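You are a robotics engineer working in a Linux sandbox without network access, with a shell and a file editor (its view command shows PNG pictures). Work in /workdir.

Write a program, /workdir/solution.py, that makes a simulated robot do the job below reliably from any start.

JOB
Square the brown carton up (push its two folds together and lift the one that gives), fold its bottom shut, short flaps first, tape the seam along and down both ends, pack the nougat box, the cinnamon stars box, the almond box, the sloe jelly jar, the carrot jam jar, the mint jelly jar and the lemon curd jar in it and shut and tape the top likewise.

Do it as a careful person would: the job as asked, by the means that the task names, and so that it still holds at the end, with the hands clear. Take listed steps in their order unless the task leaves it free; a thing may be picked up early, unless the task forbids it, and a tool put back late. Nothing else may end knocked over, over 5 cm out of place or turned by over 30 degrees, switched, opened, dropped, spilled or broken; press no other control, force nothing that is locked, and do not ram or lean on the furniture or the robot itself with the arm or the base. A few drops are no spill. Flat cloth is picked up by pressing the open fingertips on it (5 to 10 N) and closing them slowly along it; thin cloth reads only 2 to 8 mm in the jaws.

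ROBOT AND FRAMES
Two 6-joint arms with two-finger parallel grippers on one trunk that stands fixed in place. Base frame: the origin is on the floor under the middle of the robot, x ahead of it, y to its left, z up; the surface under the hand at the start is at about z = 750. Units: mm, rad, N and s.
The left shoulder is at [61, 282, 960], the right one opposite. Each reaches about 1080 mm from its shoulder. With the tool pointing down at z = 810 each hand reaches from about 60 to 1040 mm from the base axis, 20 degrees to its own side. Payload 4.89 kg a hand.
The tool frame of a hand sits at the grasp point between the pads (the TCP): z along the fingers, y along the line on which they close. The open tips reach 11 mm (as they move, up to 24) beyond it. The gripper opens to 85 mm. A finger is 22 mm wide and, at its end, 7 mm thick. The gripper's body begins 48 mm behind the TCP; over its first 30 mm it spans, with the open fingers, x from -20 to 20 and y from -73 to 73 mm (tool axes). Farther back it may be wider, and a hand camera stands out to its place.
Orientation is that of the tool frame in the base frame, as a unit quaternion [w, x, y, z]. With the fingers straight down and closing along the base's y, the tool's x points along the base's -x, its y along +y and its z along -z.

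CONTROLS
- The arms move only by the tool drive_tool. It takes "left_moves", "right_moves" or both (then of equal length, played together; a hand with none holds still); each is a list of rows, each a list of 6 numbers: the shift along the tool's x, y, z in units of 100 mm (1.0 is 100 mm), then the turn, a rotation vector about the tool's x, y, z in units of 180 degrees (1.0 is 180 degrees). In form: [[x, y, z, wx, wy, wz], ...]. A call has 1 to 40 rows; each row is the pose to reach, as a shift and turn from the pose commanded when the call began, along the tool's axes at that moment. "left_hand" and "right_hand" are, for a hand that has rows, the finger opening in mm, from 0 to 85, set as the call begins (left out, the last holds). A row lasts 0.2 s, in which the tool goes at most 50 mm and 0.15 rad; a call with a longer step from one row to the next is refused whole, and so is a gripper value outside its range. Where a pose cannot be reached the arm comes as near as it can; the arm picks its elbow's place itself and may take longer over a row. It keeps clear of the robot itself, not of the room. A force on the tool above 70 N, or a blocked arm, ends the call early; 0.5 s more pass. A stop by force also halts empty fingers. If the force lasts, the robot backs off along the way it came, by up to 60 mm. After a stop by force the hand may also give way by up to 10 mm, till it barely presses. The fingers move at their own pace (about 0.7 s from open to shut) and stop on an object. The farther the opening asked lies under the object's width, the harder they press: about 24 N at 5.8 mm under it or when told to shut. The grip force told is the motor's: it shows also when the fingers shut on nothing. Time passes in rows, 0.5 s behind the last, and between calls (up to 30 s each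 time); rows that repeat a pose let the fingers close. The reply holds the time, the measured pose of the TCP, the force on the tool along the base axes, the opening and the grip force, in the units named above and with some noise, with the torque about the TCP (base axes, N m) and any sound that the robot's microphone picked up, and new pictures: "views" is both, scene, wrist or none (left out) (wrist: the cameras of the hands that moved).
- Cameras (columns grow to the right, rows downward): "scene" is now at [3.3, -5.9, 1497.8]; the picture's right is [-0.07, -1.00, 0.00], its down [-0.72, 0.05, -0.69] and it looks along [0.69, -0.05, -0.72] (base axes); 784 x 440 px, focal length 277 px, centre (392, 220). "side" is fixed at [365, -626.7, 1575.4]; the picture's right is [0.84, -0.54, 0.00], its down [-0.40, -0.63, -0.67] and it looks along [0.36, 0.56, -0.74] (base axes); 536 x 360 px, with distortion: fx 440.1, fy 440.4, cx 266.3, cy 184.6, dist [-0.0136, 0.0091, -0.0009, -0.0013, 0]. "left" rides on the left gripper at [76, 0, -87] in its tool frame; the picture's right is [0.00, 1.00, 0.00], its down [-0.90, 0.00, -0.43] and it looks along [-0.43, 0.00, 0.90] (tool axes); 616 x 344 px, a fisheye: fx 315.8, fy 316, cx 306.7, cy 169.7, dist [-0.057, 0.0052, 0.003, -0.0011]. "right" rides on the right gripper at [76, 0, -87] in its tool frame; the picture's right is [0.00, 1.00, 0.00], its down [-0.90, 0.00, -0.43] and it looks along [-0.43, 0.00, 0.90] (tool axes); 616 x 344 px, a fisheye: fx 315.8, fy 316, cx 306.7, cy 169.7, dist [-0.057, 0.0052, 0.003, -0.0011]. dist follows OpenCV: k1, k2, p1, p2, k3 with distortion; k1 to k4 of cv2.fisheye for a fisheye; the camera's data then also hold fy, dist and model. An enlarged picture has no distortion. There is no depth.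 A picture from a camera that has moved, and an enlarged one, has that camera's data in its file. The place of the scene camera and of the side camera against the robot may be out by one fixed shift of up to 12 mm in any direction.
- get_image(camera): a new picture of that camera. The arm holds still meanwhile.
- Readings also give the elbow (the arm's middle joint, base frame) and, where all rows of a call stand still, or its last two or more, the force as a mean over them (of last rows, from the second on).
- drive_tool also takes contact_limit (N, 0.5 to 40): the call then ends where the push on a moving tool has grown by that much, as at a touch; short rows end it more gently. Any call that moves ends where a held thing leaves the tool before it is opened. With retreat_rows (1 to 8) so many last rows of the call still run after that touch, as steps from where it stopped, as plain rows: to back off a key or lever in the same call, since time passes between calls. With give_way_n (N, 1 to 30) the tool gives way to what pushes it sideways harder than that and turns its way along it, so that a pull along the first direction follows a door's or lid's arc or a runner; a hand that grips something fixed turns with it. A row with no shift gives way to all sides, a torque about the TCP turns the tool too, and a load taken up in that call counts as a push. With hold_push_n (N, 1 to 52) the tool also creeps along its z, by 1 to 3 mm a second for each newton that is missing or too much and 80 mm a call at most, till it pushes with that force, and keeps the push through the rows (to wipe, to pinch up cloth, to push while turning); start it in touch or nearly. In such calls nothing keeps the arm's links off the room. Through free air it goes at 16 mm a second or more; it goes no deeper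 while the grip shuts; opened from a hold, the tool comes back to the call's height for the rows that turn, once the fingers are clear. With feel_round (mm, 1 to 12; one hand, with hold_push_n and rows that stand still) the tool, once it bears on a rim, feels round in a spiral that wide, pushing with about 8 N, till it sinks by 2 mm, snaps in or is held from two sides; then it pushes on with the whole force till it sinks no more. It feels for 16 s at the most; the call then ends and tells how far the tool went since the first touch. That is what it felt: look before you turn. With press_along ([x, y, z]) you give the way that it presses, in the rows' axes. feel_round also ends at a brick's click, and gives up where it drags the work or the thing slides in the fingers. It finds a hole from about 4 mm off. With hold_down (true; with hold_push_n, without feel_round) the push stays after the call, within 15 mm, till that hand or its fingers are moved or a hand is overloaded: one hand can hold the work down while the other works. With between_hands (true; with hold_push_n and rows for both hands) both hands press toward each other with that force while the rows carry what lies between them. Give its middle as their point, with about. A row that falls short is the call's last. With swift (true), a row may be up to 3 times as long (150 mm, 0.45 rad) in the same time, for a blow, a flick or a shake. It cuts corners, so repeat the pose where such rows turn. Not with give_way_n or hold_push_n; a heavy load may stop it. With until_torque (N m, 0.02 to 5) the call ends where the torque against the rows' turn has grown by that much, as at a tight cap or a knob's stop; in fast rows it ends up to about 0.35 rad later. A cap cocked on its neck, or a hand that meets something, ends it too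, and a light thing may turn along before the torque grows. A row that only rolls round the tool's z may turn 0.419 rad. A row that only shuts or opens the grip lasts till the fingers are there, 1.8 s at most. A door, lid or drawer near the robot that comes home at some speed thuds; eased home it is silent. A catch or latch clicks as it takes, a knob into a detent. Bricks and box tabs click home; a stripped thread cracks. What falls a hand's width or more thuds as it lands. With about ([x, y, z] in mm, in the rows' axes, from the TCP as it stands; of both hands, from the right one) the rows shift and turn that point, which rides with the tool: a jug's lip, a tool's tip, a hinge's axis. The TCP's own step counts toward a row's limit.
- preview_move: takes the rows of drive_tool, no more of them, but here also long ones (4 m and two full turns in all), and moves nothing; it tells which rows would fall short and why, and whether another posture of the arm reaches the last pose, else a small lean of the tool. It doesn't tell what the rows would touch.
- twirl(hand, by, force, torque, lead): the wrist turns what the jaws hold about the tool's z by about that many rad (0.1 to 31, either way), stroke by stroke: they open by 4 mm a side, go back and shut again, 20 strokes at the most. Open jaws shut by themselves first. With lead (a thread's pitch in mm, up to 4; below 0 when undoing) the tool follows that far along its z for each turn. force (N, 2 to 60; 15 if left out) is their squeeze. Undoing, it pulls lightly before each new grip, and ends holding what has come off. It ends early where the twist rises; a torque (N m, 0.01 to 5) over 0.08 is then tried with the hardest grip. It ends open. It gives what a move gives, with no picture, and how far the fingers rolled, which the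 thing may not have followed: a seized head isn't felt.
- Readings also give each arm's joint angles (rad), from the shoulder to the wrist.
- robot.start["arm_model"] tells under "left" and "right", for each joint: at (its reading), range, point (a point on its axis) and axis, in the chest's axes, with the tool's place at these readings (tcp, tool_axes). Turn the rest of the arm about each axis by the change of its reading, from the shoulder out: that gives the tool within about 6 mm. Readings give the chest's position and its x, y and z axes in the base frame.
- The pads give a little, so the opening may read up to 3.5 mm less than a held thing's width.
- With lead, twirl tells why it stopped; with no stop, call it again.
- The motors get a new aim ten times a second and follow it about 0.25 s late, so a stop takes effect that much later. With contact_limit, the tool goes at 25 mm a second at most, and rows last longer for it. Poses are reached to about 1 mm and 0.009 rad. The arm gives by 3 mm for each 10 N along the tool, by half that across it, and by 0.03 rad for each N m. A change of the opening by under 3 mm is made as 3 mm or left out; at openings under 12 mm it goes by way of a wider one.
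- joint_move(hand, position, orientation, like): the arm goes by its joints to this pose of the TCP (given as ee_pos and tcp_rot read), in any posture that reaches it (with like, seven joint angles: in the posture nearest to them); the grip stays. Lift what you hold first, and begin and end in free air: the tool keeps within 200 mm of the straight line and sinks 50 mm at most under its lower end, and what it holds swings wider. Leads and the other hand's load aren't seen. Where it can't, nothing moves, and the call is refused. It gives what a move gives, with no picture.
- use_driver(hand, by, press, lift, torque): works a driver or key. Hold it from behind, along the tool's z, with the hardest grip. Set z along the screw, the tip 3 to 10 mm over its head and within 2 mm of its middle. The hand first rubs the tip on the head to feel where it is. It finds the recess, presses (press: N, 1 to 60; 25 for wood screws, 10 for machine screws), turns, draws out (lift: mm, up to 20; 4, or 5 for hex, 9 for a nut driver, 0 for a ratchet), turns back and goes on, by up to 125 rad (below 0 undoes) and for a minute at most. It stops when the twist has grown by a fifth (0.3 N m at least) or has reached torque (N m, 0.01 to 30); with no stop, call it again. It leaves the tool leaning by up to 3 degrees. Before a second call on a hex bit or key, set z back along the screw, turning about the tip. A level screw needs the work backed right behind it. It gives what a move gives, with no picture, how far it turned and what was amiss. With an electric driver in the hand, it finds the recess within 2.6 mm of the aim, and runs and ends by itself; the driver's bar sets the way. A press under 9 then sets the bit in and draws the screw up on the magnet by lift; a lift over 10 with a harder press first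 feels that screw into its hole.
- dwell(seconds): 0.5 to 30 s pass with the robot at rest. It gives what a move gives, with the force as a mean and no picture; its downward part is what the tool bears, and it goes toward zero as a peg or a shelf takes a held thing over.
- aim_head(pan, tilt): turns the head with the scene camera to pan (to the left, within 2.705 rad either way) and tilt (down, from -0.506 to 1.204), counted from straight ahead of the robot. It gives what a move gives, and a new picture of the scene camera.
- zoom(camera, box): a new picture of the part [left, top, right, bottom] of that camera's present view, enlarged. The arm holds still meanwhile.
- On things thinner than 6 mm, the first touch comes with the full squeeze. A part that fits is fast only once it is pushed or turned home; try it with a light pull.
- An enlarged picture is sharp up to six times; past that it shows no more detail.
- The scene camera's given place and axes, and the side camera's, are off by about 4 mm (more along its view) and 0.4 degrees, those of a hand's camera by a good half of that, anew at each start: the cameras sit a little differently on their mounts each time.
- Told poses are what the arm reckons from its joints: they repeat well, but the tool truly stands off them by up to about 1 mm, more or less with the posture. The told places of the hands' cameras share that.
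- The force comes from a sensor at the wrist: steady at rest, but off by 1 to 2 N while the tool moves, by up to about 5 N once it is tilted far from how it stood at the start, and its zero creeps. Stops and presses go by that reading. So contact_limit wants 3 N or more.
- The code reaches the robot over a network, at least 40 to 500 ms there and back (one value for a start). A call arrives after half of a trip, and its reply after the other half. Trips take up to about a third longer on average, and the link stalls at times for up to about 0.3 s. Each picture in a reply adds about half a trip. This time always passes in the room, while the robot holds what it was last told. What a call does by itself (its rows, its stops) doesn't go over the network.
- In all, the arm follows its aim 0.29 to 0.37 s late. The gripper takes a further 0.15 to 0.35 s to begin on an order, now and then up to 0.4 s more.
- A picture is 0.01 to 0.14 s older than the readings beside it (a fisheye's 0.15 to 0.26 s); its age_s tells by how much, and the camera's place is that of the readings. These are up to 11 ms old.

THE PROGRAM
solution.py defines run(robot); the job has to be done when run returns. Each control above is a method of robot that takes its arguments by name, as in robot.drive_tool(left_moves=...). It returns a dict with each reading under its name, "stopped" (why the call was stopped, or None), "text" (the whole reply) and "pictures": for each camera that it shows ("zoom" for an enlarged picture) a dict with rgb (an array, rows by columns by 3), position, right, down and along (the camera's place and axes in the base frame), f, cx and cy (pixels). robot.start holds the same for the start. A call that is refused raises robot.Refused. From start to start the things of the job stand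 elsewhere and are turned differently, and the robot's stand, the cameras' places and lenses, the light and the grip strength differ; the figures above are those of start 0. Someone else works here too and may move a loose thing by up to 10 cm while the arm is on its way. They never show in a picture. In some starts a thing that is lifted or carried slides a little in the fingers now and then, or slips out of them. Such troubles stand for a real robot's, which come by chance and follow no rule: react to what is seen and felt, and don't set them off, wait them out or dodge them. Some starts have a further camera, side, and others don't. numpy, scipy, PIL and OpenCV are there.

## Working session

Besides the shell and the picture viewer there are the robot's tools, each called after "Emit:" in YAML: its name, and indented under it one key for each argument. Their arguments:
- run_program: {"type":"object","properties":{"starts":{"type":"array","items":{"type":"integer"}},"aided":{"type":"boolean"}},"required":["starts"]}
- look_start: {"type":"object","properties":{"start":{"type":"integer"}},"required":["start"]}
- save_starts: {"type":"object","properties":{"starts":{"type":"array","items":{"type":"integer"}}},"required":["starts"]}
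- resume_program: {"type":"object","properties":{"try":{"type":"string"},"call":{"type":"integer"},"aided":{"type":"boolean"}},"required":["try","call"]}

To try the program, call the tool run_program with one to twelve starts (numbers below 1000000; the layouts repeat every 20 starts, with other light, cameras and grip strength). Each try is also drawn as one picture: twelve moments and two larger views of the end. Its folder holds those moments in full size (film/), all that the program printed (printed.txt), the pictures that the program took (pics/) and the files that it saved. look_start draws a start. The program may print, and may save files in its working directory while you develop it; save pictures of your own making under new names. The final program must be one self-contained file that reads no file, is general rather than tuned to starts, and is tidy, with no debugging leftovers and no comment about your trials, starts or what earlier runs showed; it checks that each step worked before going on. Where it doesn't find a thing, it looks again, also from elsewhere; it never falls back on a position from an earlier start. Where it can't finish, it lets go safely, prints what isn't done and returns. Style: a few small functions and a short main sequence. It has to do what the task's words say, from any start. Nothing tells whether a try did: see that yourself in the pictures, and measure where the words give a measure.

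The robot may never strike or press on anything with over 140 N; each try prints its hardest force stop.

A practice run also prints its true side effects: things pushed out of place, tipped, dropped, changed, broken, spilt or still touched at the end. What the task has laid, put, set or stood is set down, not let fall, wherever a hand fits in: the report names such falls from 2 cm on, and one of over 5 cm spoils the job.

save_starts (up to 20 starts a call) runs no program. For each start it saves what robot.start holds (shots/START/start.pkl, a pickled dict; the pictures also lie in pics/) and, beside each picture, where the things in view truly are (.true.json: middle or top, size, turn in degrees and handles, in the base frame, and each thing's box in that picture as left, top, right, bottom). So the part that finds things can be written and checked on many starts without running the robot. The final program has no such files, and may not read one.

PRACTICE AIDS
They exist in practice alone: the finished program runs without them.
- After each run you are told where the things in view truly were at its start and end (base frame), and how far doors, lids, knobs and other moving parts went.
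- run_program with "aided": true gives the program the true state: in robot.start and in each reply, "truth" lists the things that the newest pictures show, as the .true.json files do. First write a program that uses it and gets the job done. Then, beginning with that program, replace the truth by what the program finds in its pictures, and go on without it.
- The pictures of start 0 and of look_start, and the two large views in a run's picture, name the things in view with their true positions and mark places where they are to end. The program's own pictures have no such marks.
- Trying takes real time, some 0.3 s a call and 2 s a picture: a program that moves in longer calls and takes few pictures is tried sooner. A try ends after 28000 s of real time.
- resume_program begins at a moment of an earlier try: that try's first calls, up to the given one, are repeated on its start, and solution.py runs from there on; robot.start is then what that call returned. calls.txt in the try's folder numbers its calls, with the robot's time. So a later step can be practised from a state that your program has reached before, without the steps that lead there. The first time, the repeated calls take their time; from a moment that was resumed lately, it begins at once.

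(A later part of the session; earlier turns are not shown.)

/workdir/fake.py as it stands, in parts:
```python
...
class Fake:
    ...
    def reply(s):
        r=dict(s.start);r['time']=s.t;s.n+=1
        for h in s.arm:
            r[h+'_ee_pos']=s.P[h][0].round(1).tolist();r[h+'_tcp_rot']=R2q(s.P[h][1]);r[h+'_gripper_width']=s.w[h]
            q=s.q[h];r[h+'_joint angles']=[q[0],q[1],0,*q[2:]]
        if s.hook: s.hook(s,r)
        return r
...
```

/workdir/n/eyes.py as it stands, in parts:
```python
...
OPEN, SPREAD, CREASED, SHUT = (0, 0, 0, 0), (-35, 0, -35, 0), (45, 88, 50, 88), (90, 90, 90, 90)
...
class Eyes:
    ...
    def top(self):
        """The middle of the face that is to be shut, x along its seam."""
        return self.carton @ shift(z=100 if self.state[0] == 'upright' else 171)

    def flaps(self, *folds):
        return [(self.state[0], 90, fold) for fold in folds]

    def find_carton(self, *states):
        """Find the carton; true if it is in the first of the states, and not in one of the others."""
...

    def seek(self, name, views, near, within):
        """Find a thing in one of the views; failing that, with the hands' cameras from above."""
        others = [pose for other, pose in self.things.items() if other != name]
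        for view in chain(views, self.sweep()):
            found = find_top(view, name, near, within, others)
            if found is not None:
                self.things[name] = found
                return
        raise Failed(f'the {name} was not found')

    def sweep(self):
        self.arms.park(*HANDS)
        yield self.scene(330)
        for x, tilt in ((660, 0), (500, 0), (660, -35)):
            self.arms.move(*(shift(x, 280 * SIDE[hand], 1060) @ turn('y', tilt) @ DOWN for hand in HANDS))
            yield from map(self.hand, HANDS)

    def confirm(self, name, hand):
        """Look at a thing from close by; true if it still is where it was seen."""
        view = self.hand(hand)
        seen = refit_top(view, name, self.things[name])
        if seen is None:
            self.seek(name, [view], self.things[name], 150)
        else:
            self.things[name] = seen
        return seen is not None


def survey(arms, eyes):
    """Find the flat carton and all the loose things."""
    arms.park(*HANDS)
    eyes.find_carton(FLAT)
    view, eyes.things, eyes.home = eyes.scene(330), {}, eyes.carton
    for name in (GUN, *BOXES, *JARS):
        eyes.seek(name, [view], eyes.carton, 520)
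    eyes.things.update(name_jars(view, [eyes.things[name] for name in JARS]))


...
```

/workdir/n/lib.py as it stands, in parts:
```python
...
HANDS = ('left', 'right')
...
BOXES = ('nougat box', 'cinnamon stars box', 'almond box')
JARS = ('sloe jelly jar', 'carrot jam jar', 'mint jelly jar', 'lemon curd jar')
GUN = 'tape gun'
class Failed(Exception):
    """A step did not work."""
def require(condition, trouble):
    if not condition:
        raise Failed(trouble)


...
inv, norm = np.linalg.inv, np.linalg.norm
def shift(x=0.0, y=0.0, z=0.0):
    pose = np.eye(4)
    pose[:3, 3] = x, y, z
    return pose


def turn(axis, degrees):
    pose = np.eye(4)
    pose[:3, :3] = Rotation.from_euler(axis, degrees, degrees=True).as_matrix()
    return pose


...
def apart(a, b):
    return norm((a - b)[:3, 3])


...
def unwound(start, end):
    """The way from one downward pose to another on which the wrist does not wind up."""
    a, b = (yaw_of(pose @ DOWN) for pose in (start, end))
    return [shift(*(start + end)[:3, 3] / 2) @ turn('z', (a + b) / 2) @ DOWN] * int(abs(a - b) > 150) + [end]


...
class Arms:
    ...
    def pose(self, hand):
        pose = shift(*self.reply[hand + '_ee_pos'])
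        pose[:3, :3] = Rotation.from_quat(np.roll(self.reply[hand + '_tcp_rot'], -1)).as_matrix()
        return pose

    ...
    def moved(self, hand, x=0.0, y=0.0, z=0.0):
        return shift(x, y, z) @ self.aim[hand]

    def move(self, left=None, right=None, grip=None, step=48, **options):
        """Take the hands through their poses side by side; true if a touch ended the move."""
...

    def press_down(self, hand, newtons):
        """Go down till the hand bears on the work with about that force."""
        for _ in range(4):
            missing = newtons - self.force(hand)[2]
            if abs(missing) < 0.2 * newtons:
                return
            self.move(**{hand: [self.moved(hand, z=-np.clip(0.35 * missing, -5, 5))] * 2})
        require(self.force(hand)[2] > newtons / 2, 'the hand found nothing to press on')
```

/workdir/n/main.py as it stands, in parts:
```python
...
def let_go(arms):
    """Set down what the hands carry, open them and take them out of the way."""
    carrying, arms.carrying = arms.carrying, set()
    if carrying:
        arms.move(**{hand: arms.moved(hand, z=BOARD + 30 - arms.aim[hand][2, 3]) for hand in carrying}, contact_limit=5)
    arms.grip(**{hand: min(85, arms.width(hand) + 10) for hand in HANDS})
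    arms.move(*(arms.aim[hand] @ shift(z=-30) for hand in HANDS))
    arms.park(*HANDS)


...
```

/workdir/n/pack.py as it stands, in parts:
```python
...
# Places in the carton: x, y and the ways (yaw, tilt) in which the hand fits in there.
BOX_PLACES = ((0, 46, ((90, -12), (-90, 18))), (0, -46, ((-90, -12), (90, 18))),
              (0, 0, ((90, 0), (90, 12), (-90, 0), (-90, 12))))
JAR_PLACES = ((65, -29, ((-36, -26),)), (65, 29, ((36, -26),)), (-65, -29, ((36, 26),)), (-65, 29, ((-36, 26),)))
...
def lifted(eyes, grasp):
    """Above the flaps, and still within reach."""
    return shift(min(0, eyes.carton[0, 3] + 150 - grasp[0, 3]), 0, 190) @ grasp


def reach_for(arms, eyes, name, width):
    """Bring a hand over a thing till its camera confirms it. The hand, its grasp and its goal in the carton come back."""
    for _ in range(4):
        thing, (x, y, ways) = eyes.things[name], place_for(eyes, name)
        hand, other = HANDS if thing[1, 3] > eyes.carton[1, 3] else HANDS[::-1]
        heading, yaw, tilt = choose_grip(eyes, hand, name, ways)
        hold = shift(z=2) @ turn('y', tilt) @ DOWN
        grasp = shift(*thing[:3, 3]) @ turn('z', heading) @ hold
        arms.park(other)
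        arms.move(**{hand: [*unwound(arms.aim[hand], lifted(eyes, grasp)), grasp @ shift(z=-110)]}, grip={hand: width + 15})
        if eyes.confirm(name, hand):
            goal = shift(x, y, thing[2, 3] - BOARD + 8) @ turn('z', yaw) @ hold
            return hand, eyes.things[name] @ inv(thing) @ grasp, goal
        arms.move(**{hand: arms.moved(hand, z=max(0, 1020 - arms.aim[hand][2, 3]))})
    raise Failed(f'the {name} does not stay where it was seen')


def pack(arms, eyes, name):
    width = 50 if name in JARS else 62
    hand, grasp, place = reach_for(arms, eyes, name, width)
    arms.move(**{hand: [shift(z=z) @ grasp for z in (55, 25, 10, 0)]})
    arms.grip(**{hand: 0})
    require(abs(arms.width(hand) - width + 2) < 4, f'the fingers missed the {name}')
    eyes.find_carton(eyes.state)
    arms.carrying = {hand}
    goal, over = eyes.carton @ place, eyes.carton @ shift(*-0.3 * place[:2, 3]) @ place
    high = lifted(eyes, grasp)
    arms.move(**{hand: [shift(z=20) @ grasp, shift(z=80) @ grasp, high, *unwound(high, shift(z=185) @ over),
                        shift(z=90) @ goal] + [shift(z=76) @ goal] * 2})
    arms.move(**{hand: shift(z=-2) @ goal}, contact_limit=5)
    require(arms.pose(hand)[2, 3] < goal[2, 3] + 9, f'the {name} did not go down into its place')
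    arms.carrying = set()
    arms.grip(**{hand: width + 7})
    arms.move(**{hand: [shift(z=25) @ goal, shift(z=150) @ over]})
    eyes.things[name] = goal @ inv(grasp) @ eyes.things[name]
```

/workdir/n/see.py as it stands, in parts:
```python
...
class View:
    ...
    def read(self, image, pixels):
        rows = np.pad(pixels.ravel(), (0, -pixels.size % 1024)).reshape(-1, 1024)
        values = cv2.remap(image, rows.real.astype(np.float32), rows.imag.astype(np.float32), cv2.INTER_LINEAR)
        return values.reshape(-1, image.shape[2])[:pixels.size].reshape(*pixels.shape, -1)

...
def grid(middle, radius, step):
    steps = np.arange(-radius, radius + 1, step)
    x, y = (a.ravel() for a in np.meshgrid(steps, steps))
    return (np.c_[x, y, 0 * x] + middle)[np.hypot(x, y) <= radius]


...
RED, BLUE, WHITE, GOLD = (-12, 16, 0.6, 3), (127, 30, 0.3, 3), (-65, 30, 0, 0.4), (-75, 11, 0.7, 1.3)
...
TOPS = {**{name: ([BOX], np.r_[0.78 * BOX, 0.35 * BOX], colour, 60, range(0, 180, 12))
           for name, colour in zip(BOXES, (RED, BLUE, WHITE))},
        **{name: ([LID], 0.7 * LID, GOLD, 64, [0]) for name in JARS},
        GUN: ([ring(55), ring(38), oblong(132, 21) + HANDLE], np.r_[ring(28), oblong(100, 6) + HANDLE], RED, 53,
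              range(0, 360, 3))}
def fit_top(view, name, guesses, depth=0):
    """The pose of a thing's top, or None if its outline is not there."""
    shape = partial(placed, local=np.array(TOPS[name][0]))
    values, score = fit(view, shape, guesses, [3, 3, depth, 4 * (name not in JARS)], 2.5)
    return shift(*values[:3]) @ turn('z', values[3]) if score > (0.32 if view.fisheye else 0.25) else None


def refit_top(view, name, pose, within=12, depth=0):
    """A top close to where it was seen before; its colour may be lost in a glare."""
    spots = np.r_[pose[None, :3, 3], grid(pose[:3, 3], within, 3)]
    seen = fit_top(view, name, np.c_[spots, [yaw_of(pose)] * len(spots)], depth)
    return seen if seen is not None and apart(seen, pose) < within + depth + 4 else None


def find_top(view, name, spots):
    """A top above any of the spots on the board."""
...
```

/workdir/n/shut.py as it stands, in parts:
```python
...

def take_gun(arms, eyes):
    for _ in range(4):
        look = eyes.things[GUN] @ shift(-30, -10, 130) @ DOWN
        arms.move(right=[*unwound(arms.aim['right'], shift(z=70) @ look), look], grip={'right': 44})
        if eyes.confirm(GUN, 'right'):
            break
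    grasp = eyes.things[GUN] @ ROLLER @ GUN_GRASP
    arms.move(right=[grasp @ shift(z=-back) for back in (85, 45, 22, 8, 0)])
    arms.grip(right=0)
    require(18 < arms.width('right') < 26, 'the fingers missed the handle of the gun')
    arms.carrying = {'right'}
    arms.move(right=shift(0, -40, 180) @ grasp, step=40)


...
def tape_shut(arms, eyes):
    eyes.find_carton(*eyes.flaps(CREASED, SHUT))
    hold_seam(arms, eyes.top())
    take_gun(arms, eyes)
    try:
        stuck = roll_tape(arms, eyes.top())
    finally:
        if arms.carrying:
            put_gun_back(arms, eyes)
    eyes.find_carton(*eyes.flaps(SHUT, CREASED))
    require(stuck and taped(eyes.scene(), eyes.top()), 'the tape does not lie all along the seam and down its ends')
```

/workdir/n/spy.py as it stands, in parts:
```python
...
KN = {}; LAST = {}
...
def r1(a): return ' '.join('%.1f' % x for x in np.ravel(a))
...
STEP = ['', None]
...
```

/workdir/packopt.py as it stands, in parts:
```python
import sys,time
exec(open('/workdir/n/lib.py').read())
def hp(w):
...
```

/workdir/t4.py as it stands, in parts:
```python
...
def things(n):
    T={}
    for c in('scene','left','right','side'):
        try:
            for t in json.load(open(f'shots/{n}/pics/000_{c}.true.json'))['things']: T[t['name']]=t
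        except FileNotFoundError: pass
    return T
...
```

```bash
cd /workdir; python3 - <<'E'
def sub(f,*pairs):
    s=open('/workdir/n/'+f).read()
    for a,b in pairs:
        assert s.count(a)==1,(f,a,s.count(a)); s=s.replace(a,b)
    open('/workdir/n/'+f,'w').write(s)
sub('see.py',("    return shift(*values[:3]) @ turn('z', values[3]) if score > (0.32 if view.fisheye else 0.25) else None",
"""    enough = 0.35 if TOPS[name][2] is WHITE else 0.32 if view.fisheye else 0.25
    return shift(*values[:3]) @ turn('z', values[3]) if score > enough else None"""))
s=open('/workdir/n/eyes.py').read()
a=s.index("    def seek("); b=s.index("    def sweep(")
s=s[:a]+'''    def seek(self, name, view):
        """Find a thing on the board in this view; failing that, in the views of a sweep."""
        spots = grid(self.home[:3, 3], 540, 4)
        spots = spots[abs(spots[:, 0] - self.home[0, 3]) < 215]
        for other in self.things.keys() - {name}:
            spots = spots[norm(spots[:, :2] - self.things[other][:2, 3], axis=1) > 55]
        for view in chain([view], self.sweep()):
            found = find_top(view, name, spots[norm(spots - view.eye, axis=1) < 400] if view.fisheye else spots)
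            if found is not None:
                self.things[name] = found
                return
        raise Failed(f'the {name} was not found')

'''+s[b:]
open('/workdir/n/eyes.py','w').write(s)
sub('eyes.py',("self.seek(name, [view], self.things[name], 150)","self.seek(name, view)"),
("""    for name in (GUN, *BOXES, *JARS):
        eyes.seek(name, [view], eyes.carton, 520)""","""    for name in (GUN, *JARS, *BOXES):
        eyes.seek(name, view)"""))
sub('lib.py',('''    def press_down(self''','''    def close_in(self, hand, grasp, back):
        """Go the last mm to a grasp by feel, in case something is in the way."""
        self.move(**{hand: [grasp @ shift(z=-back), grasp]}, contact_limit=6)
        require(apart(self.pose(hand), grasp) < 4, 'the fingers met something on their way')

    def press_down(self'''))
sub('pack.py',("""BOX_PLACES = ((0, 46, ((90, -12), (-90, 18))), (0, -46, ((-90, -12), (90, 18))),
              (0, 0, ((90, 0), (90, 12), (-90, 0), (-90, 12))))""","""BOX_PLACES = ((0, 46, ((90, -12), (-90, 25))), (0, -46, ((-90, -12), (90, 25))), (0, 0, ((90, 8), (-90, 8))))"""),
("hold = shift(z=2) @","hold = shift(z=2 if name in JARS else -5) @"),
("""        arms.move(**{hand: [*unwound(arms.aim[hand], lifted(eyes, grasp)), grasp @ shift(z=-110)]}, grip={hand: width + 15})""",
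"""        arms.move(**{hand: [*unwound(arms.aim[hand], lifted(eyes, grasp)), grasp @ shift(z=-110), grasp @ shift(z=-55)]},
                  grip={hand: width + 15})"""))
s=open('/workdir/n/pack.py').read()
s=s[:s.index("def pack(")]+'''def lower_in(arms, hand, goal):
    """Lower a thing into its place by feel. Where it catches, lift it and try a little aside."""
    for aside in ((0, 0), (0, 0), (4, 0), (-4, 0), (0, 4), (0, -4)):
        arms.move(**{hand: [shift(*aside, 76) @ goal] * 2})
        arms.move(**{hand: shift(*aside, -2) @ goal}, contact_limit=5)
        if arms.pose(hand)[2, 3] < goal[2, 3] + 20:
            return
        arms.move(**{hand: arms.moved(hand, z=15)})
    raise Failed('there is no room in the carton')


def pack(arms, eyes, name):
    width, squeeze = (50, 50) if name in JARS else (62, 3.5)
    hand, grasp, place = reach_for(arms, eyes, name, width)
    arms.close_in(hand, grasp, 42)
    arms.grip(**{hand: width - squeeze})
    require(arms.reply[hand + '_grasp_force'] > 1 and abs(arms.width(hand) - width + 1) < 4, f'the fingers missed the {name}')
    eyes.find_carton(eyes.state)
    arms.carrying = {hand}
    goal, over = eyes.carton @ place, eyes.carton @ shift(*-0.3 * place[:2, 3]) @ place
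    high = lifted(eyes, grasp)
    arms.move(**{hand: [shift(z=20) @ grasp, shift(z=80) @ grasp, high, *unwound(high, shift(z=190) @ over), shift(z=90) @ goal]})
    lower_in(arms, hand, goal)
    arms.carrying = set()
    arms.grip(**{hand: width + 7})
    arms.move(**{hand: [arms.moved(hand, z=25), shift(z=150) @ over]})
    eyes.things[name] = goal @ inv(grasp) @ eyes.things[name]
'''
open('/workdir/n/pack.py','w').write(s)
sub('pack.py',("0, 190) @ grasp","0, 197) @ grasp"))
sub('shut.py',("""    arms.move(right=[grasp @ shift(z=-back) for back in (85, 45, 22, 8, 0)])
""","""    arms.move(right=[grasp @ shift(z=-back) for back in (90, 70)])
    arms.close_in('right', grasp, 60)
"""),
("""    eyes.find_carton(*eyes.flaps(CREASED, SHUT))
    hold_seam(arms, eyes.top())
    take_gun(arms, eyes)
    try:
        stuck""","""    take_gun(arms, eyes)
    try:
        eyes.find_carton(*eyes.flaps(CREASED, SHUT))
        hold_seam(arms, eyes.top())
        stuck"""))
sub('main.py',("""    arms.move(*(arms.aim[hand] @ shift(z=-30) for hand in HANDS))
    arms.park""","""    with suppress(Failed):
        arms.move(*(arms.aim[hand] @ shift(z=-30) for hand in HANDS))
    arms.park"""))
s=open('/workdir/n/spy.py').read()
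s+='''
_pack, _bear_on, _put_gun_back, _hold_seam, _grip = pack, bear_on, put_gun_back, hold_seam, Arms.grip
def gun_shot(arms, tag):
    old = STEP[0]; STEP[0] = 'held ' + tag; arms.robot.get_image(camera='right'); STEP[0] = old
    t = KN.get('red tape gun'); print('   gun', tag, t['centre'], t['yaw'], t['tilt'], r1(arms.pose('right')[:3, 3]))
def grip(s, **k):
    _grip(s, **k)
    if k == {'right': 0} and STEP[0].startswith('tape'): gun_shot(s, 'grip')
Arms.grip = grip
def hold_seam(arms, top): gun_shot(arms, 'lift'); _hold_seam(arms, top)
def bear_on(arms, pose, normal, depth, give):
    if give == 1.5: gun_shot(arms, 'far')
    return _bear_on(arms, pose, normal, depth, give)
def put_gun_back(arms, eyes): gun_shot(arms, 'end'); _put_gun_back(arms, eyes)
def pack(arms, eyes, name):
    _pack(arms, eyes, name)
    hand = min(HANDS, key=lambda h: apart(arms.aim[h], eyes.carton)); refit_top(eyes.hand(hand), name, eyes.things[name])
    print('   meant', r1(eyes.things[name][:3, 3]), KN[name]['centre'], KN[name]['tilt'])
STEPS = tuple((n, partial(pack, name=n[9:]) if n.startswith('pack') else s) for n, s in STEPS)
'''
open('/workdir/n/spy.py','w').write(s)
E
./mk.sh lib.py see.py eyes.py open.py shut.py pack.py main.py; cat fake.py | head -70; time python3 fake2.py 0 2 5 11 15 17 19
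```

```text
"kinematic dry run of solution.py: checks row limits, reach and clearances, no physics"
import sys,pickle,json,runpy
exec(open('/workdir/off.py').read())
class Refused(Exception): pass
class Fake:
    Refused=Refused
    def __init__(s,n):
        s.start=pickle.load(open(f'/workdir/shots/{n}/start.pkl','rb'));T={}
        for c in('scene','left','right','side'):
            for t in json.load(open(f'/workdir/shots/{n}/pics/000_{c}.true.json'))['things']: T[t['name']]=t
        s.T=T;s.o=o=V(*T['brown carton inside']['top'])-V(613,137,838)
        s.start['truth']=list(T.values());s.arm=ARM
        s.q={h:Arm(s.start,h).at.copy() for h in s.arm};s.P={h:(np.array(s.start[h+'_ee_pos']),q2R(s.start[h+'_tcp_rot'])) for h in s.arm}
        s.t=0;s.n=0;s.w={h:85 for h in s.arm};s.hook=None;s.verbose=False
        s.obs={k:(V(*t['centre']),V(*t['size'])/2*(V(.9,.9,1) if 'jar' in k else 1),t['yaw']) for k,t in T.items() if 'jar' in k or 'box' in k}
        s.obs.update(board=(V(665,20,756)+o,V(180,420,6),0),leaflet=(V(955,20,880)+o,V(60,210,135),0),leaffoot=(V(955,20,790)+o,V(97,210,40),0),table=(V(855,20,735)+o,V(400,900,15),0),trunk=(V(50,0,770),V(110,520,30),0),mast=(V(-10,0,1200),V(25,25,400),0),roll=(V(695,-191,791)+o,V(50,50,29),0))
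    def reply(s):
        r=dict(s.start);r['time']=s.t;s.n+=1
        for h in s.arm:
            r[h+'_ee_pos']=s.P[h][0].round(1).tolist();r[h+'_tcp_rot']=R2q(s.P[h][1]);r[h+'_gripper_width']=s.w[h]
            q=s.q[h];r[h+'_joint angles']=[q[0],q[1],0,*q[2:]]
        if s.hook: s.hook(s,r)
        return r
    def drive_tool(s,**k):
        P0=dict(s.P);n=len(k.get('left_moves') or k['right_moves']);assert n<=40;bad={};near={};T=0
        lim=3 if k.get('swift') else 1
        for i in range(n):
            dt=.2
            for h in s.arm:
                if h+'_moves' not in k: continue
                assert len(k[h+'_moves'])==n
                m=np.array(k[h+'_moves'][i]);p=P0[h][0]+P0[h][1]@m[:3]*100;R=P0[h][1]@Rot.from_rotvec(m[3:]*np.pi).as_matrix()
                w=Rot.from_matrix(s.P[h][1].T@R).as_rotvec();d=np.linalg.norm(p-s.P[h][0])
                if 'contact_limit' in k: dt=max(dt,d/25)
                if d>50*lim or (np.linalg.norm(w)>.15*lim and not(np.hypot(*w[:2])<1e-3 and abs(w[2])<.419)): print('  !! ROW TOO LONG call',s.n+1,h,i,d,np.linalg.norm(w))
                s.P[h]=(p,R);q0=s.q[h];(q,ok),=s.arm[h].track([(p,R)],q0);s.q[h]=q
                if not ok or abs(np.sin(q[4]))<.25 or q[2]<.45 or q[2]>2.8 or abs(q[5])>2.93 or np.abs(q-q0).max()>.6: bad[h]=(i,bool(ok),q)
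                w1=k.get(h+'_hand',s.w[h]);s.w[h]+=np.clip(w1-s.w[h],-25,25)*(i>0)
            T+=dt
            L={h:np.vstack([body(h,s.q[h])[:-7],hand(*s.P[h],s.w[h])]) for h in s.arm}
            G={'arms':gap(L['left'],L['right'])-4}
            for h in L:
                for nm,ob in s.obs.items(): G[h[0]+'-'+nm]=boxgap(L[h][7:],*ob)+(6 if nm=='board' else 0)
            for nm,g in G.items():
                if g<8 and g<near.get(nm,(99,))[0]: near[nm]=(round(g),i)
        for h in s.arm: s.w[h]=k.get(h+'_hand',s.w[h])
        if bad: print('  !! REACH call',s.n+1,bad)
        if near: print('  !! near call',s.n+1,near)
        s.t+=T+.8;return s.reply()
    def __getattr__(s,name):
        def f(**k): s.t+=k.get('seconds',.5);return s.reply()
        return f
if __name__=='__main__':
    F=Fake(int(sys.argv[1]))
    if len(sys.argv)>2: exec(sys.argv[2])
    runpy.run_path('/workdir/solution.py',{'FAKE':F})['run'](F);print('time',F.t,'calls',F.n)
0 square the carton up @4 near call 6 {'r-roll': (-4, 5), 'r-board': (8, 10)}
0 square the carton up @4 near call 7 {'r-roll': (8, 10), 'l-carrot jam jar': (2, 23)}
0 square the carton up @4 near call 8 {'l-carrot jam jar': (2, 0)}
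0 stand it bottom up @9 near call 10 {'r-board': (6, 21)}
0 stand it bottom up @9 near call 11 {'r-board': (6, 0)}
0 time 397 calls 148
2 square the carton up @4 near call 6 {'r-roll': (-4, 4), 'l-mint jelly jar': (5, 3)}
2 square the carton up @4 near call 7 {'r-roll': (8, 10)}
2 stand it bottom up @9 near call 10 {'r-board': (6, 21)}
2 stand it bottom up @9 near call 11 {'r-board': (6, 0)}
2 time 404 calls 148
5 square the carton up @4 near call 6 {'r-roll': (-4, 4), 'r-board': (8, 10)}
5 square the carton up @4 near call 7 {'r-roll': (8, 10), 'l-carrot jam jar': (3, 23)}
5 square the carton up @4 near call 8 {'l-carrot jam jar': (3, 0)}
5 stand it bottom up @9 near call 10 {'r-board': (6, 21)}
5 stand it bottom up @9 near call 11 {'r-board': (6, 0)}
5 tape the bottom @23 REACH call 25 {'right': (5, True, ([-0.  ,  0.43,  2.8 ,  4.02,  1.53, -0.04]))}
5 pack the lemon curd jar @109 near call 111 {'l-leaffoot': (2, 1)}
5 pack the lemon curd jar @109 near call 112 {'l-leaffoot': (2, 0)}
5 tape the top @124 REACH call 126 {'right': (5, True, ([-0.  ,  0.43,  2.8 ,  4.02,  1.53, -0.04]))}
5 time 399 calls 148
11 square the carton up @4 near call 6 {'r-roll': (-4, 4)}
11 square the carton up @4 near call 7 {'r-roll': (8, 10), 'l-carrot jam jar': (6, 23)}
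11 square the carton up @4 near call 8 {'l-carrot jam jar': (6, 0)}
11 stand it bottom up @9 near call 10 {'r-board': (6, 21)}
11 stand it bottom up @9 near call 11 {'r-board': (6, 0)}
11 pack the cinnamon stars box @68 near call 70 {'r-almond box': (7, 1)}
11 pack the cinnamon stars box @68 near call 71 {'r-almond box': (7, 0)}
11 time 399 calls 148
15 square the carton up @4 near call 6 {'r-roll': (-4, 4), 'r-board': (8, 10)}
15 square the carton up @4 near call 7 {'r-roll': (8, 10)}
15 stand it bottom up @9 near call 10 {'r-board': (6, 21)}
15 stand it bottom up @9 near call 11 {'r-board': (6, 0)}
15 pack the carrot jam jar @93 near call 94 {'l-leaflet': (-9, 13)}
15 pack the carrot jam jar @93 near call 95 {'l-leaflet': (-2, 0), 'l-leaffoot': (-2, 1)}
15 pack the carrot jam jar @93 near call 96 {'l-leaflet': (3, 0), 'l-leaffoot': (-2, 0)}
15 time 400 calls 148
17 square the carton up @4 near call 6 {'r-roll': (-4, 4)}
17 square the carton up @4 near call 7 {'r-roll': (8, 10)}
17 stand it bottom up @9 near call 10 {'r-board': (6, 21)}
17 stand it bottom up @9 near call 11 {'r-board': (6, 0)}
17 time 400 calls 148
19 square the carton up @4 near call 6 {'r-roll': (-4, 4)}
19 square the carton up @4 near call 7 {'r-roll': (8, 10)}
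19 stand it bottom up @9 near call 10 {'r-board': (6, 21)}
19 stand it bottom up @9 near call 11 {'r-board': (6, 0)}
19 tape the bottom @23 near call 26 {'r-nougat box': (3, 2)}
19 tape the bottom @23 near call 27 {'r-nougat box': (3, 0)}
19 tape the bottom @23 near call 44 {'r-nougat box': (8, 19)}
19 tape the bottom @23 near call 45 {'r-nougat box': (3, 2)}
19 time 394 calls 148
real	0m42.071s
user	0m37.444s
sys	0m0.341s
```

```bash
cd /workdir; sed -i 's/for back in (90, 70)\]/for back in (85, 70)]/' n/shut.py; ./mk.sh lib.py see.py eyes.py open.py shut.py pack.py main.py spy.py
```

```text
(no output)
```

Emit:
run_program:
  starts: [40,41,49,56,58,62,63,65,71,75,77,79]
  aided: true

```text
start 40: the program ran to its end; ended at 72 s after 40 calls; force stops 3, the hardest at 91 N; side effects: none; picture: runs/036_start40/film.png
truly, at the start (base frame, mm): nougat box middle [594.0, -335.0, 792.0], turned 165.0 degrees; brown carton inside top [613.0, 137.0, 838.0], turned -90.0 degrees; cinnamon stars box middle [753.0, -330.0, 792.0], turned -90.0 degrees; almond box middle [819.0, -330.0, 792.0], turned -90.0 degrees; sloe jelly jar middle [831.0, 365.0, 794.0], turned 56.0 degrees; carrot jam jar middle [630.0, 303.0, 794.0], turned -90.0 degrees; mint jelly jar middle [750.0, 404.0, 794.0], turned 24.0 degrees; lemon curd jar middle [631.0, 372.0, 794.0], turned -166.0 degrees; red tape gun middle [658.0, -204.0, 791.0], turned 3.0 degrees; brown carton left bottom flap middle [574.0, 170.0, 770.0], turned to 0.2 degrees (shut 90.0, open 0.0); brown carton back bottom flap middle [570.0, -8.0, 773.0], turned to 0.2 degrees (shut 90.0, open 0.0); brown carton front bottom flap middle [570.0, 137.0, 764.0], turned to -0.1 degrees (shut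 90.0, open 0.0); brown carton back wall middle [655.0, -8.0, 773.0], turned to 178.0 degrees (shut 90.0, open 0.0); brown carton left wall middle [655.0, 170.0, 770.0], turned to 2.0 degrees (shut 90.0, open 0.0)
truly, at the end (base frame, mm): brown carton middle [660.0, 95.0, 764.0], turned -86.0 degrees; nougat box middle [594.0, -335.0, 792.0], turned 165.0 degrees; brown carton inside top [618.0, 92.0, 838.0], turned -86.0 degrees; cinnamon stars box middle [753.0, -330.0, 792.0], turned -90.0 degrees; almond box middle [819.0, -330.0, 792.0], turned -90.0 degrees; sloe jelly jar middle [831.0, 365.0, 794.0], turned 56.0 degrees; carrot jam jar middle [630.0, 303.0, 794.0], turned -90.0 degrees; mint jelly jar middle [750.0, 404.0, 794.0], turned 24.0 degrees; lemon curd jar middle [631.0, 372.0, 794.0], turned -166.0 degrees; red tape gun middle [685.0, -212.0, 791.0], turned 0.0 degrees; brown carton left bottom flap middle [576.0, 127.0, 791.0], turned to 0.2 degrees (shut 90.0, open 0.0); brown carton right bottom flap middle [590.0, -84.0, 788.0], turned to -0.1 degrees (shut 90.0, open 0.0); brown carton back bottom flap middle [584.0, -47.0, 815.0], turned to 0.2 degrees (shut 90.0, open 0.0); brown carton left wall middle [657.0, 132.0, 791.0], turned to 19.3 degrees (shut 90.0, open 0.0); brown carton back wall middle [669.0, -41.0, 816.0], turned to 160.7 degrees (shut 90.0, open 0.0)
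truly, parts that move: brown carton left bottom flap turns from 90 (shut) to 0 (open) degrees: 0.2 at the start, 0.2 to 0.2 on the way, 0.2 at the end; brown carton back bottom flap turns from 90 (shut) to 0 (open) degrees: 0.2 at the start, 0.2 to 0.2 on the way, 0.2 at the end; brown carton front bottom flap turns from 90 (shut) to 0 (open) degrees: -0.1 at the start, -0.1 to 0.2 on the way, 0.2 at the end; brown carton back wall turns from 90 (shut) to 0 (open) degrees: 178 at the start, 157.6 to 178 on the way, 160.7 at the end; brown carton left wall turns from 90 (shut) to 0 (open) degrees: 2 at the start, 2 to 22.4 on the way, 19.3 at the end; brown carton back top flap turns from 90 (shut) to 0 (open) degrees: 0.2 at the start, 0.2 to 0.2 on the way, 0.2 at the end; brown carton right bottom flap turns from 90 (shut) to 0 (open) degrees: -0.2 at the start, -0.2 to -0.1 on the way, -0.1 at the end; brown carton right wall turns from 90 (shut) to 0 (open) degrees: 2 at the start, 2 to 2 on the way, 2 at the end

start 41: the program ran to its end; ended at 570 s after 289 calls; force stops 1, the hardest at 78 N; side effects: none; picture: runs/036_start41/film.png
truly, at the start (base frame, mm): nougat box middle [713.0, -376.0, 792.0], turned 77.0 degrees; brown carton inside top [663.0, 87.0, 838.0], turned -90.0 degrees; cinnamon stars box middle [647.0, -380.0, 792.0], turned 107.0 degrees; almond box middle [869.0, -380.0, 792.0], turned -90.0 degrees; sloe jelly jar middle [879.0, 241.0, 794.0], turned -22.0 degrees; carrot jam jar middle [881.0, 356.0, 794.0], turned 144.0 degrees; mint jelly jar middle [604.0, 316.0, 794.0], turned 100.0 degrees; lemon curd jar middle [760.0, 267.0, 794.0], turned -14.0 degrees; brown carton right bottom flap middle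 [624.0, -90.0, 766.0], turned to -0.0 degrees (shut 90.0, open 0.0); brown carton back bottom flap middle [620.0, -58.0, 773.0], turned to 0.0 degrees (shut 90.0, open 0.0); red tape gun middle [708.0, -254.0, 791.0], turned 3.0 degrees; brown carton right wall middle [705.0, -90.0, 766.0], turned to 2.0 degrees (shut 90.0, open 0.0); brown carton left bottom flap middle [624.0, 120.0, 770.0], turned to 0.0 degrees (shut 90.0, open 0.0); brown carton back wall middle [705.0, -58.0, 773.0], turned to 178.0 degrees (shut 90.0, open 0.0); brown carton left wall middle [705.0, 120.0, 770.0], turned to 2.0 degrees (shut 90.0, open 0.0); brown carton front bottom flap middle [620.0, 87.0, 764.0], turned to -0.0 degrees (shut 90.0, open 0.0)
truly, at the end (base frame, mm): brown carton middle [656.0, -78.0, 812.0], turned 178.0 degrees; nougat box middle [658.0, 44.0, 795.0], turned 178.0 degrees; brown carton inside top [659.0, -4.0, 770.0], turned 178.0 degrees; cinnamon stars box middle [655.0, -53.0, 795.0], turned 178.0 degrees; almond box middle [656.0, -4.0, 795.0], turned 178.0 degrees; sloe jelly jar middle [722.0, 23.0, 801.0], turned -18.0 degrees; carrot jam jar middle [722.0, -36.0, 801.0], turned 136.0 degrees; mint jelly jar middle [591.0, 29.0, 801.0], turned 89.0 degrees; lemon curd jar middle [590.0, -29.0, 801.0], turned -9.0 degrees; red tape gun middle [711.0, -255.0, 791.0], turned 3.0 degrees; brown carton front top flap middle [657.0, -41.0, 860.0], turned to 90.3 degrees (shut 90.0, open 0.0); brown carton right top flap middle [589.0, -1.0, 856.0], turned to 90.0 degrees (shut 90.0, open 0.0); brown carton back top flap middle [660.0, 33.0, 860.0], turned to 90.3 degrees (shut 90.0, open 0.0); brown carton back wall middle [662.0, 70.0, 812.0], turned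 to 90.0 degrees (shut 90.0, open 0.0)
truly, parts that move: brown carton right bottom flap turns from 90 (shut) to 0 (open) degrees: -0 at the start, -0 to 100.3 on the way, 89.7 at the end; brown carton back bottom flap turns from 90 (shut) to 0 (open) degrees: 0 at the start, -1.5 to 90.6 on the way, 90 at the end; brown carton right wall turns from 90 (shut) to 0 (open) degrees: 2 at the start, 2 to 96.8 on the way, 90 at the end; brown carton left bottom flap turns from 90 (shut) to 0 (open) degrees: 0 at the start, -2.3 to 98.8 on the way, 89.7 at the end; brown carton back wall turns from 90 (shut) to 0 (open) degrees: 178 at the start, 83.2 to 178 on the way, 90 at the end; brown carton left wall turns from 90 (shut) to 0 (open) degrees: 2 at the start, 2 to 96.8 on the way, 90 at the end; brown carton front bottom flap turns from 90 (shut) to 0 (open) degrees: -0 at the start, -1.5 to 90.3 on the way, 90 at the end; brown carton back top flap turns from 90 (shut) to 0 (open) degrees: 0 at the start, -35.2 to 90.8 on the way, 90.3 at the end

start 49: the program ran to its end; ended at 544 s after 257 calls; force stops 1, the hardest at 76 N; side effects: none; picture: runs/036_start49/film.png
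truly, at the start (base frame, mm): brown carton middle [605.0, 87.0, 764.0], turned -90.0 degrees; nougat box middle [675.0, -392.0, 792.0], turned -73.0 degrees; brown carton inside top [563.0, 87.0, 838.0], turned -90.0 degrees; cinnamon stars box middle [548.0, -418.0, 792.0], turned -140.0 degrees; almond box middle [749.0, -389.0, 792.0], turned 70.0 degrees; sloe jelly jar middle [686.0, 359.0, 794.0], turned -117.0 degrees; carrot jam jar middle [699.0, 256.0, 794.0], turned 58.0 degrees; mint jelly jar middle [546.0, 325.0, 794.0], turned -146.0 degrees; lemon curd jar middle [785.0, 277.0, 794.0], turned -148.0 degrees; red tape gun middle [608.0, -254.0, 791.0], turned 3.0 degrees; brown carton back top flap middle [690.0, -58.0, 773.0], turned to 0.0 degrees (shut 90.0, open 0.0); brown carton back wall middle [605.0, -58.0, 773.0], turned to 178.0 degrees (shut 90.0, open 0.0); parcel work board middle [615.0, -30.0, 756.0], turned -90.0 degrees; brown carton back bottom flap middle [520.0, -58.0, 773.0], turned to 0.0 degrees (shut 90.0, open 0.0); carton leaflet middle [905.0, -30.0, 883.0], turned -90.0 degrees; brown carton left top flap middle [686.0, 120.0, 770.0], turned to 0.0 degrees (shut 90.0, open 0.0)
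truly, at the end (base frame, mm): brown carton middle [558.0, -76.0, 812.0], turned 178.0 degrees; nougat box middle [561.0, 45.0, 795.0], turned -2.0 degrees; brown carton inside top [560.0, -2.0, 770.0], turned 178.0 degrees; cinnamon stars box middle [558.0, -47.0, 795.0], turned 178.0 degrees; almond box middle [561.0, 1.0, 795.0], turned -2.0 degrees; sloe jelly jar middle [494.0, -27.0, 801.0], turned -81.0 degrees; carrot jam jar middle [626.0, 28.0, 801.0], turned 63.0 degrees; mint jelly jar middle [495.0, 31.0, 801.0], turned -153.0 degrees; lemon curd jar middle [624.0, -30.0, 801.0], turned -161.0 degrees; red tape gun middle [612.0, -256.0, 791.0], turned 1.0 degrees; brown carton front top flap middle [559.0, -40.0, 860.0], turned to 90.3 degrees (shut 90.0, open 0.0); brown carton back top flap middle [561.0, 35.0, 860.0], turned to 90.3 degrees (shut 90.0, open 0.0); brown carton right top flap middle [490.0, 0.0, 856.0], turned to 90.0 degrees (shut 90.0, open 0.0); brown carton left top flap middle [630.0, -4.0, 856.0], turned to 90.0 degrees (shut 90.0, open 0.0); brown carton back wall middle [562.0, 72.0, 812.0], turned to 90.1 degrees (shut 90.0, open 0.0)
truly, parts that move: brown carton back top flap turns from 90 (shut) to 0 (open) degrees: 0 at the start, -36.1 to 90.8 on the way, 90.3 at the end; brown carton back wall turns from 90 (shut) to 0 (open) degrees: 178 at the start, 85 to 178 on the way, 90.1 at the end; brown carton back bottom flap turns from 90 (shut) to 0 (open) degrees: 0 at the start, -1.5 to 90.6 on the way, 90 at the end; brown carton left top flap turns from 90 (shut) to 0 (open) degrees: 0 at the start, 0 to 96.6 on the way, 90 at the end; brown carton left bottom flap turns from 90 (shut) to 0 (open) degrees: 0 at the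 start, -1 to 98.8 on the way, 89.7 at the end; brown carton left wall turns from 90 (shut) to 0 (open) degrees: 2 at the start, 2 to 95 on the way, 89.9 at the end; brown carton right bottom flap turns from 90 (shut) to 0 (open) degrees: -0 at the start, -0 to 98.8 on the way, 89.7 at the end; brown carton right wall turns from 90 (shut) to 0 (open) degrees: 2 at the start, 2 to 92.5 on the way, 89.9 at the end

start 56: the program ran to its end; ended at 72 s after 40 calls; force stops 3, the hardest at 85 N; side effects: none; picture: runs/036_start56/film.png
truly, at the start (base frame, mm): brown carton middle [555.0, 237.0, 764.0], turned -90.0 degrees; nougat box middle [493.0, -231.0, 792.0], turned -68.0 degrees; brown carton inside top [513.0, 237.0, 838.0], turned -90.0 degrees; cinnamon stars box middle [607.0, -253.0, 792.0], turned -159.0 degrees; almond box middle [719.0, -230.0, 792.0], turned -90.0 degrees; sloe jelly jar middle [704.0, 394.0, 794.0], turned 90.0 degrees; carrot jam jar middle [560.0, 486.0, 794.0], turned 89.0 degrees; mint jelly jar middle [446.0, 437.0, 794.0], turned -151.0 degrees; lemon curd jar middle [728.0, 495.0, 794.0], turned 41.0 degrees; red tape gun middle [559.0, -104.0, 791.0], turned 3.0 degrees; brown carton back wall middle [555.0, 93.0, 773.0], turned to 178.0 degrees (shut 90.0, open 0.0); brown carton back top flap middle [640.0, 93.0, 773.0], turned to 0.0 degrees (shut 90.0, open 0.0); brown carton back bottom flap middle [470.0, 93.0, 773.0], turned to 0.0 degrees (shut 90.0, open 0.0); parcel work board middle [565.0, 120.0, 756.0], turned -90.0 degrees; carton leaflet middle [855.0, 120.0, 883.0], turned -90.0 degrees; brown carton front top flap middle [640.0, 237.0, 764.0], turned to -0.0 degrees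 (shut 90.0, open 0.0)
truly, at the end (base frame, mm): brown carton middle [560.0, 196.0, 764.0], turned -87.0 degrees; nougat box middle [493.0, -231.0, 792.0], turned -68.0 degrees; brown carton inside top [518.0, 193.0, 838.0], turned -87.0 degrees; cinnamon stars box middle [607.0, -253.0, 792.0], turned -159.0 degrees; almond box middle [719.0, -230.0, 792.0], turned -90.0 degrees; sloe jelly jar middle [704.0, 394.0, 794.0], turned 90.0 degrees; carrot jam jar middle [560.0, 486.0, 794.0], turned 89.0 degrees; mint jelly jar middle [446.0, 437.0, 794.0], turned -151.0 degrees; lemon curd jar middle [728.0, 495.0, 794.0], turned 41.0 degrees; brown carton left wall middle [558.0, 233.0, 791.0], turned to 18.7 degrees (shut 90.0, open 0.0); brown carton left bottom flap middle [476.0, 228.0, 791.0], turned to 0.0 degrees (shut 90.0, open 0.0); brown carton left top flap middle [639.0, 237.0, 791.0], turned to 0.0 degrees (shut 90.0, open 0.0); red tape gun middle [572.0, -107.0, 791.0], turned -2.0 degrees; brown carton front bottom flap middle [475.0, 191.0, 764.0], turned to 0.1 degrees (shut 90.0, open 0.0); brown carton front top flap middle [645.0, 200.0, 764.0], turned to 0.2 degrees (shut 90.0, open 0.0); brown carton back wall middle [567.0, 59.0, 814.0], turned to 161.3 degrees (shut 90.0, open 0.0)
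truly, parts that move: brown carton back wall turns from 90 (shut) to 0 (open) degrees: 178 at the start, 157.8 to 178 on the way, 161.3 at the end; brown carton back top flap turns from 90 (shut) to 0 (open) degrees: 0 at the start, 0 to 0 on the way, 0 at the end; brown carton back bottom flap turns from 90 (shut) to 0 (open) degrees: 0 at the start, 0 to 0 on the way, 0 at the end; brown carton front top flap turns from 90 (shut) to 0 (open) degrees: -0 at the start, -0 to 0.2 on the way, 0.2 at the end; brown carton left wall turns from 90 (shut) to 0 (open) degrees: 2 at the start, 2 to 22.2 on the way, 18.7 at the end; brown carton left bottom flap turns from 90 (shut) to 0 (open) degrees: 0 at the start, 0 to 0 on the way, 0 at the end; brown carton left top flap turns from 90 (shut) to 0 (open) degrees: 0 at the start, 0 to 0 on the way, 0 at the end; brown carton front bottom flap turns from 90 (shut) to 0 (open) degrees: -0 at the start, -0 to 0.1 on the way, 0.1 at the end

start 58: the program ran to its end; ended at 106 s after 49 calls; force stops 4, the hardest at 82 N; side effects: none; picture: runs/036_start58/film.png
truly, at the start (base frame, mm): brown carton middle [551.0, 150.0, 764.0], turned -90.0 degrees; nougat box middle [580.0, -317.0, 792.0], turned -90.0 degrees; brown carton inside top [508.0, 150.0, 838.0], turned -90.0 degrees; cinnamon stars box middle [646.0, -318.0, 792.0], turned -90.0 degrees; almond box middle [715.0, -335.0, 792.0], turned 83.0 degrees; sloe jelly jar middle [694.0, 357.0, 794.0], turned 6.0 degrees; carrot jam jar middle [474.0, 334.0, 794.0], turned -88.0 degrees; mint jelly jar middle [578.0, 391.0, 794.0], turned 141.0 degrees; lemon curd jar middle [614.0, 300.0, 794.0], turned -10.0 degrees; red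 tape gun middle [552.0, -191.0, 791.0], turned 3.0 degrees; brown carton back wall middle [550.0, 5.0, 773.0], turned to 178.0 degrees (shut 90.0, open 0.0); brown carton back top flap middle [635.0, 5.0, 773.0], turned to 0.0 degrees (shut 90.0, open 0.0); brown carton back bottom flap middle [465.0, 6.0, 773.0], turned to 0.0 degrees (shut 90.0, open 0.0); brown carton left top flap middle [632.0, 182.0, 770.0], turned to 0.0 degrees (shut 90.0, open 0.0); brown carton left wall middle [551.0, 183.0, 770.0], turned to 2.0 degrees (shut 90.0, open 0.0); parcel work board middle [560.0, 33.0, 756.0], turned -90.0 degrees
truly, at the end (base frame, mm): brown carton middle [553.0, 103.0, 764.0], turned -82.0 degrees; nougat box middle [580.0, -317.0, 792.0], turned -90.0 degrees; brown carton inside top [512.0, 98.0, 838.0], turned -82.0 degrees; cinnamon stars box middle [646.0, -318.0, 792.0], turned -90.0 degrees; almond box middle [715.0, -335.0, 792.0], turned 83.0 degrees; sloe jelly jar middle [694.0, 357.0, 794.0], turned 6.0 degrees; carrot jam jar middle [474.0, 334.0, 794.0], turned -88.0 degrees; mint jelly jar middle [578.0, 391.0, 794.0], turned 141.0 degrees; lemon curd jar middle [614.0, 300.0, 794.0], turned -10.0 degrees; red tape gun middle [562.0, -191.0, 791.0], turned 3.0 degrees; brown carton left wall middle [548.0, 142.0, 796.0], turned to 23.1 degrees (shut 90.0, open 0.0); brown carton left top flap middle [629.0, 153.0, 796.0], turned to 0.0 degrees (shut 90.0, open 0.0); brown carton left bottom flap middle [468.0, 131.0, 796.0], turned to 0.0 degrees (shut 90.0, open 0.0); brown carton right bottom flap middle [495.0, -78.0, 792.0], turned to -0.0 degrees (shut 90.0, open 0.0); brown carton back bottom flap middle [487.0, -40.0, 825.0],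 turned to -0.4 degrees (shut 90.0, open 0.0); brown carton right wall middle [576.0, -68.0, 792.0], turned to 23.1 degrees (shut 90.0, open 0.0)
truly, parts that move: brown carton back wall turns from 90 (shut) to 0 (open) degrees: 178 at the start, 156 to 178 on the way, 156.9 at the end; brown carton back top flap turns from 90 (shut) to 0 (open) degrees: 0 at the start, 0 to 0 on the way, 0 at the end; brown carton back bottom flap turns from 90 (shut) to 0 (open) degrees: 0 at the start, -0.4 to 0 on the way, -0.4 at the end; brown carton left top flap turns from 90 (shut) to 0 (open) degrees: 0 at the start, 0 to 0 on the way, 0 at the end; brown carton left wall turns from 90 (shut) to 0 (open) degrees: 2 at the start, 2 to 24 on the way, 23.1 at the end; brown carton left bottom flap turns from 90 (shut) to 0 (open) degrees: 0 at the start, 0 to 0 on the way, 0 at the end; brown carton front bottom flap turns from 90 (shut) to 0 (open) degrees: -0 at the start, -0 to 0.2 on the way, 0.2 at the end; brown carton front top flap turns from 90 (shut) to 0 (open) degrees: -0 at the start, -0 to -0 on the way, -0 at the end

start 62: the program ran to its end; ended at 97 s after 52 calls; force stops 3, the hardest at 83 N; side effects: none; picture: runs/036_start62/film.png
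truly, at the start (base frame, mm): brown carton middle [555.0, 187.0, 764.0], turned -90.0 degrees; nougat box middle [518.0, -278.0, 792.0], turned 93.0 degrees; brown carton inside top [513.0, 187.0, 838.0], turned -90.0 degrees; cinnamon stars box middle [722.0, -316.0, 792.0], turned 164.0 degrees; almond box middle [582.0, -311.0, 792.0], turned 52.0 degrees; sloe jelly jar middle [634.0, 432.0, 794.0], turned -26.0 degrees; carrot jam jar middle [461.0, 399.0, 794.0], turned 116.0 degrees; mint jelly jar middle [572.0, 333.0, 794.0], turned -60.0 degrees; lemon curd jar middle [726.0, 327.0, 794.0], turned 147.0 degrees; red tape gun middle [559.0, -154.0, 791.0], turned 3.0 degrees; brown carton back top flap middle [640.0, 42.0, 773.0], turned to 0.0 degrees (shut 90.0, open 0.0); brown carton back wall middle [555.0, 42.0, 773.0], turned to 178.0 degrees (shut 90.0, open 0.0); brown carton right bottom flap middle [474.0, 10.0, 766.0], turned to -0.0 degrees (shut 90.0, open 0.0); brown carton back bottom flap middle [470.0, 43.0, 773.0], turned to 0.0 degrees (shut 90.0, open 0.0); parcel work board middle [565.0, 70.0, 756.0], turned -90.0 degrees; carton leaflet middle [856.0, 49.0, 883.0], turned -90.0 degrees
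truly, at the end (base frame, mm): brown carton middle [561.0, 148.0, 764.0], turned -86.0 degrees; nougat box middle [518.0, -278.0, 792.0], turned 93.0 degrees; brown carton inside top [519.0, 145.0, 838.0], turned -86.0 degrees; cinnamon stars box middle [722.0, -316.0, 792.0], turned 164.0 degrees; almond box middle [582.0, -311.0, 792.0], turned 52.0 degrees; sloe jelly jar middle [634.0, 432.0, 794.0], turned -26.0 degrees; carrot jam jar middle [461.0, 399.0, 794.0], turned 116.0 degrees; mint jelly jar middle [572.0, 333.0, 794.0], turned -60.0 degrees; lemon curd jar middle [726.0, 327.0, 794.0], turned 147.0 degrees; red tape gun middle [579.0, -159.0, 791.0], turned -2.0 degrees; brown carton left wall middle [559.0, 184.0, 787.0], turned to 15.7 degrees (shut 90.0, open 0.0); brown carton left bottom flap middle [478.0, 178.0, 787.0], turned to -0.0 degrees (shut 90.0, open 0.0); brown carton left top flap middle [640.0, 189.0, 787.0], turned to 0.0 degrees (shut 90.0, open 0.0); brown carton front bottom flap middle [476.0, 143.0, 764.0], turned to 0.2 degrees (shut 90.0, open 0.0); brown carton front top flap middle [646.0, 154.0, 764.0], turned to 0.0 degrees (shut 90.0, open 0.0)
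truly, parts that move: brown carton back top flap turns from 90 (shut) to 0 (open) degrees: 0 at the start, 0 to 0.1 on the way, 0.1 at the end; brown carton back wall turns from 90 (shut) to 0 (open) degrees: 178 at the start, 159.2 to 178 on the way, 164.3 at the end; brown carton right bottom flap turns from 90 (shut) to 0 (open) degrees: -0 at the start, -0.1 to -0 on the way, -0.1 at the end; brown carton back bottom flap turns from 90 (shut) to 0 (open) degrees: 0 at the start, 0 to 0 on the way, 0 at the end; brown carton left wall turns from 90 (shut) to 0 (open) degrees: 2 at the start, 2 to 20.8 on the way, 15.7 at the end; brown carton left bottom flap turns from 90 (shut) to 0 (open) degrees: 0 at the start, 0 to 0 on the way, -0 at the end; brown carton left top flap turns from 90 (shut) to 0 (open) degrees: 0 at the start, 0 to 0 on the way, 0 at the end; brown carton front bottom flap turns from 90 (shut) to 0 (open) degrees: -0 at the start, -0 to 0.2 on the way, 0.2 at the end

start 63: the program ran to its end; ended at 78 s after 41 calls; force stops 3, the hardest at 85 N; side effects: none; picture: runs/036_start63/film.png
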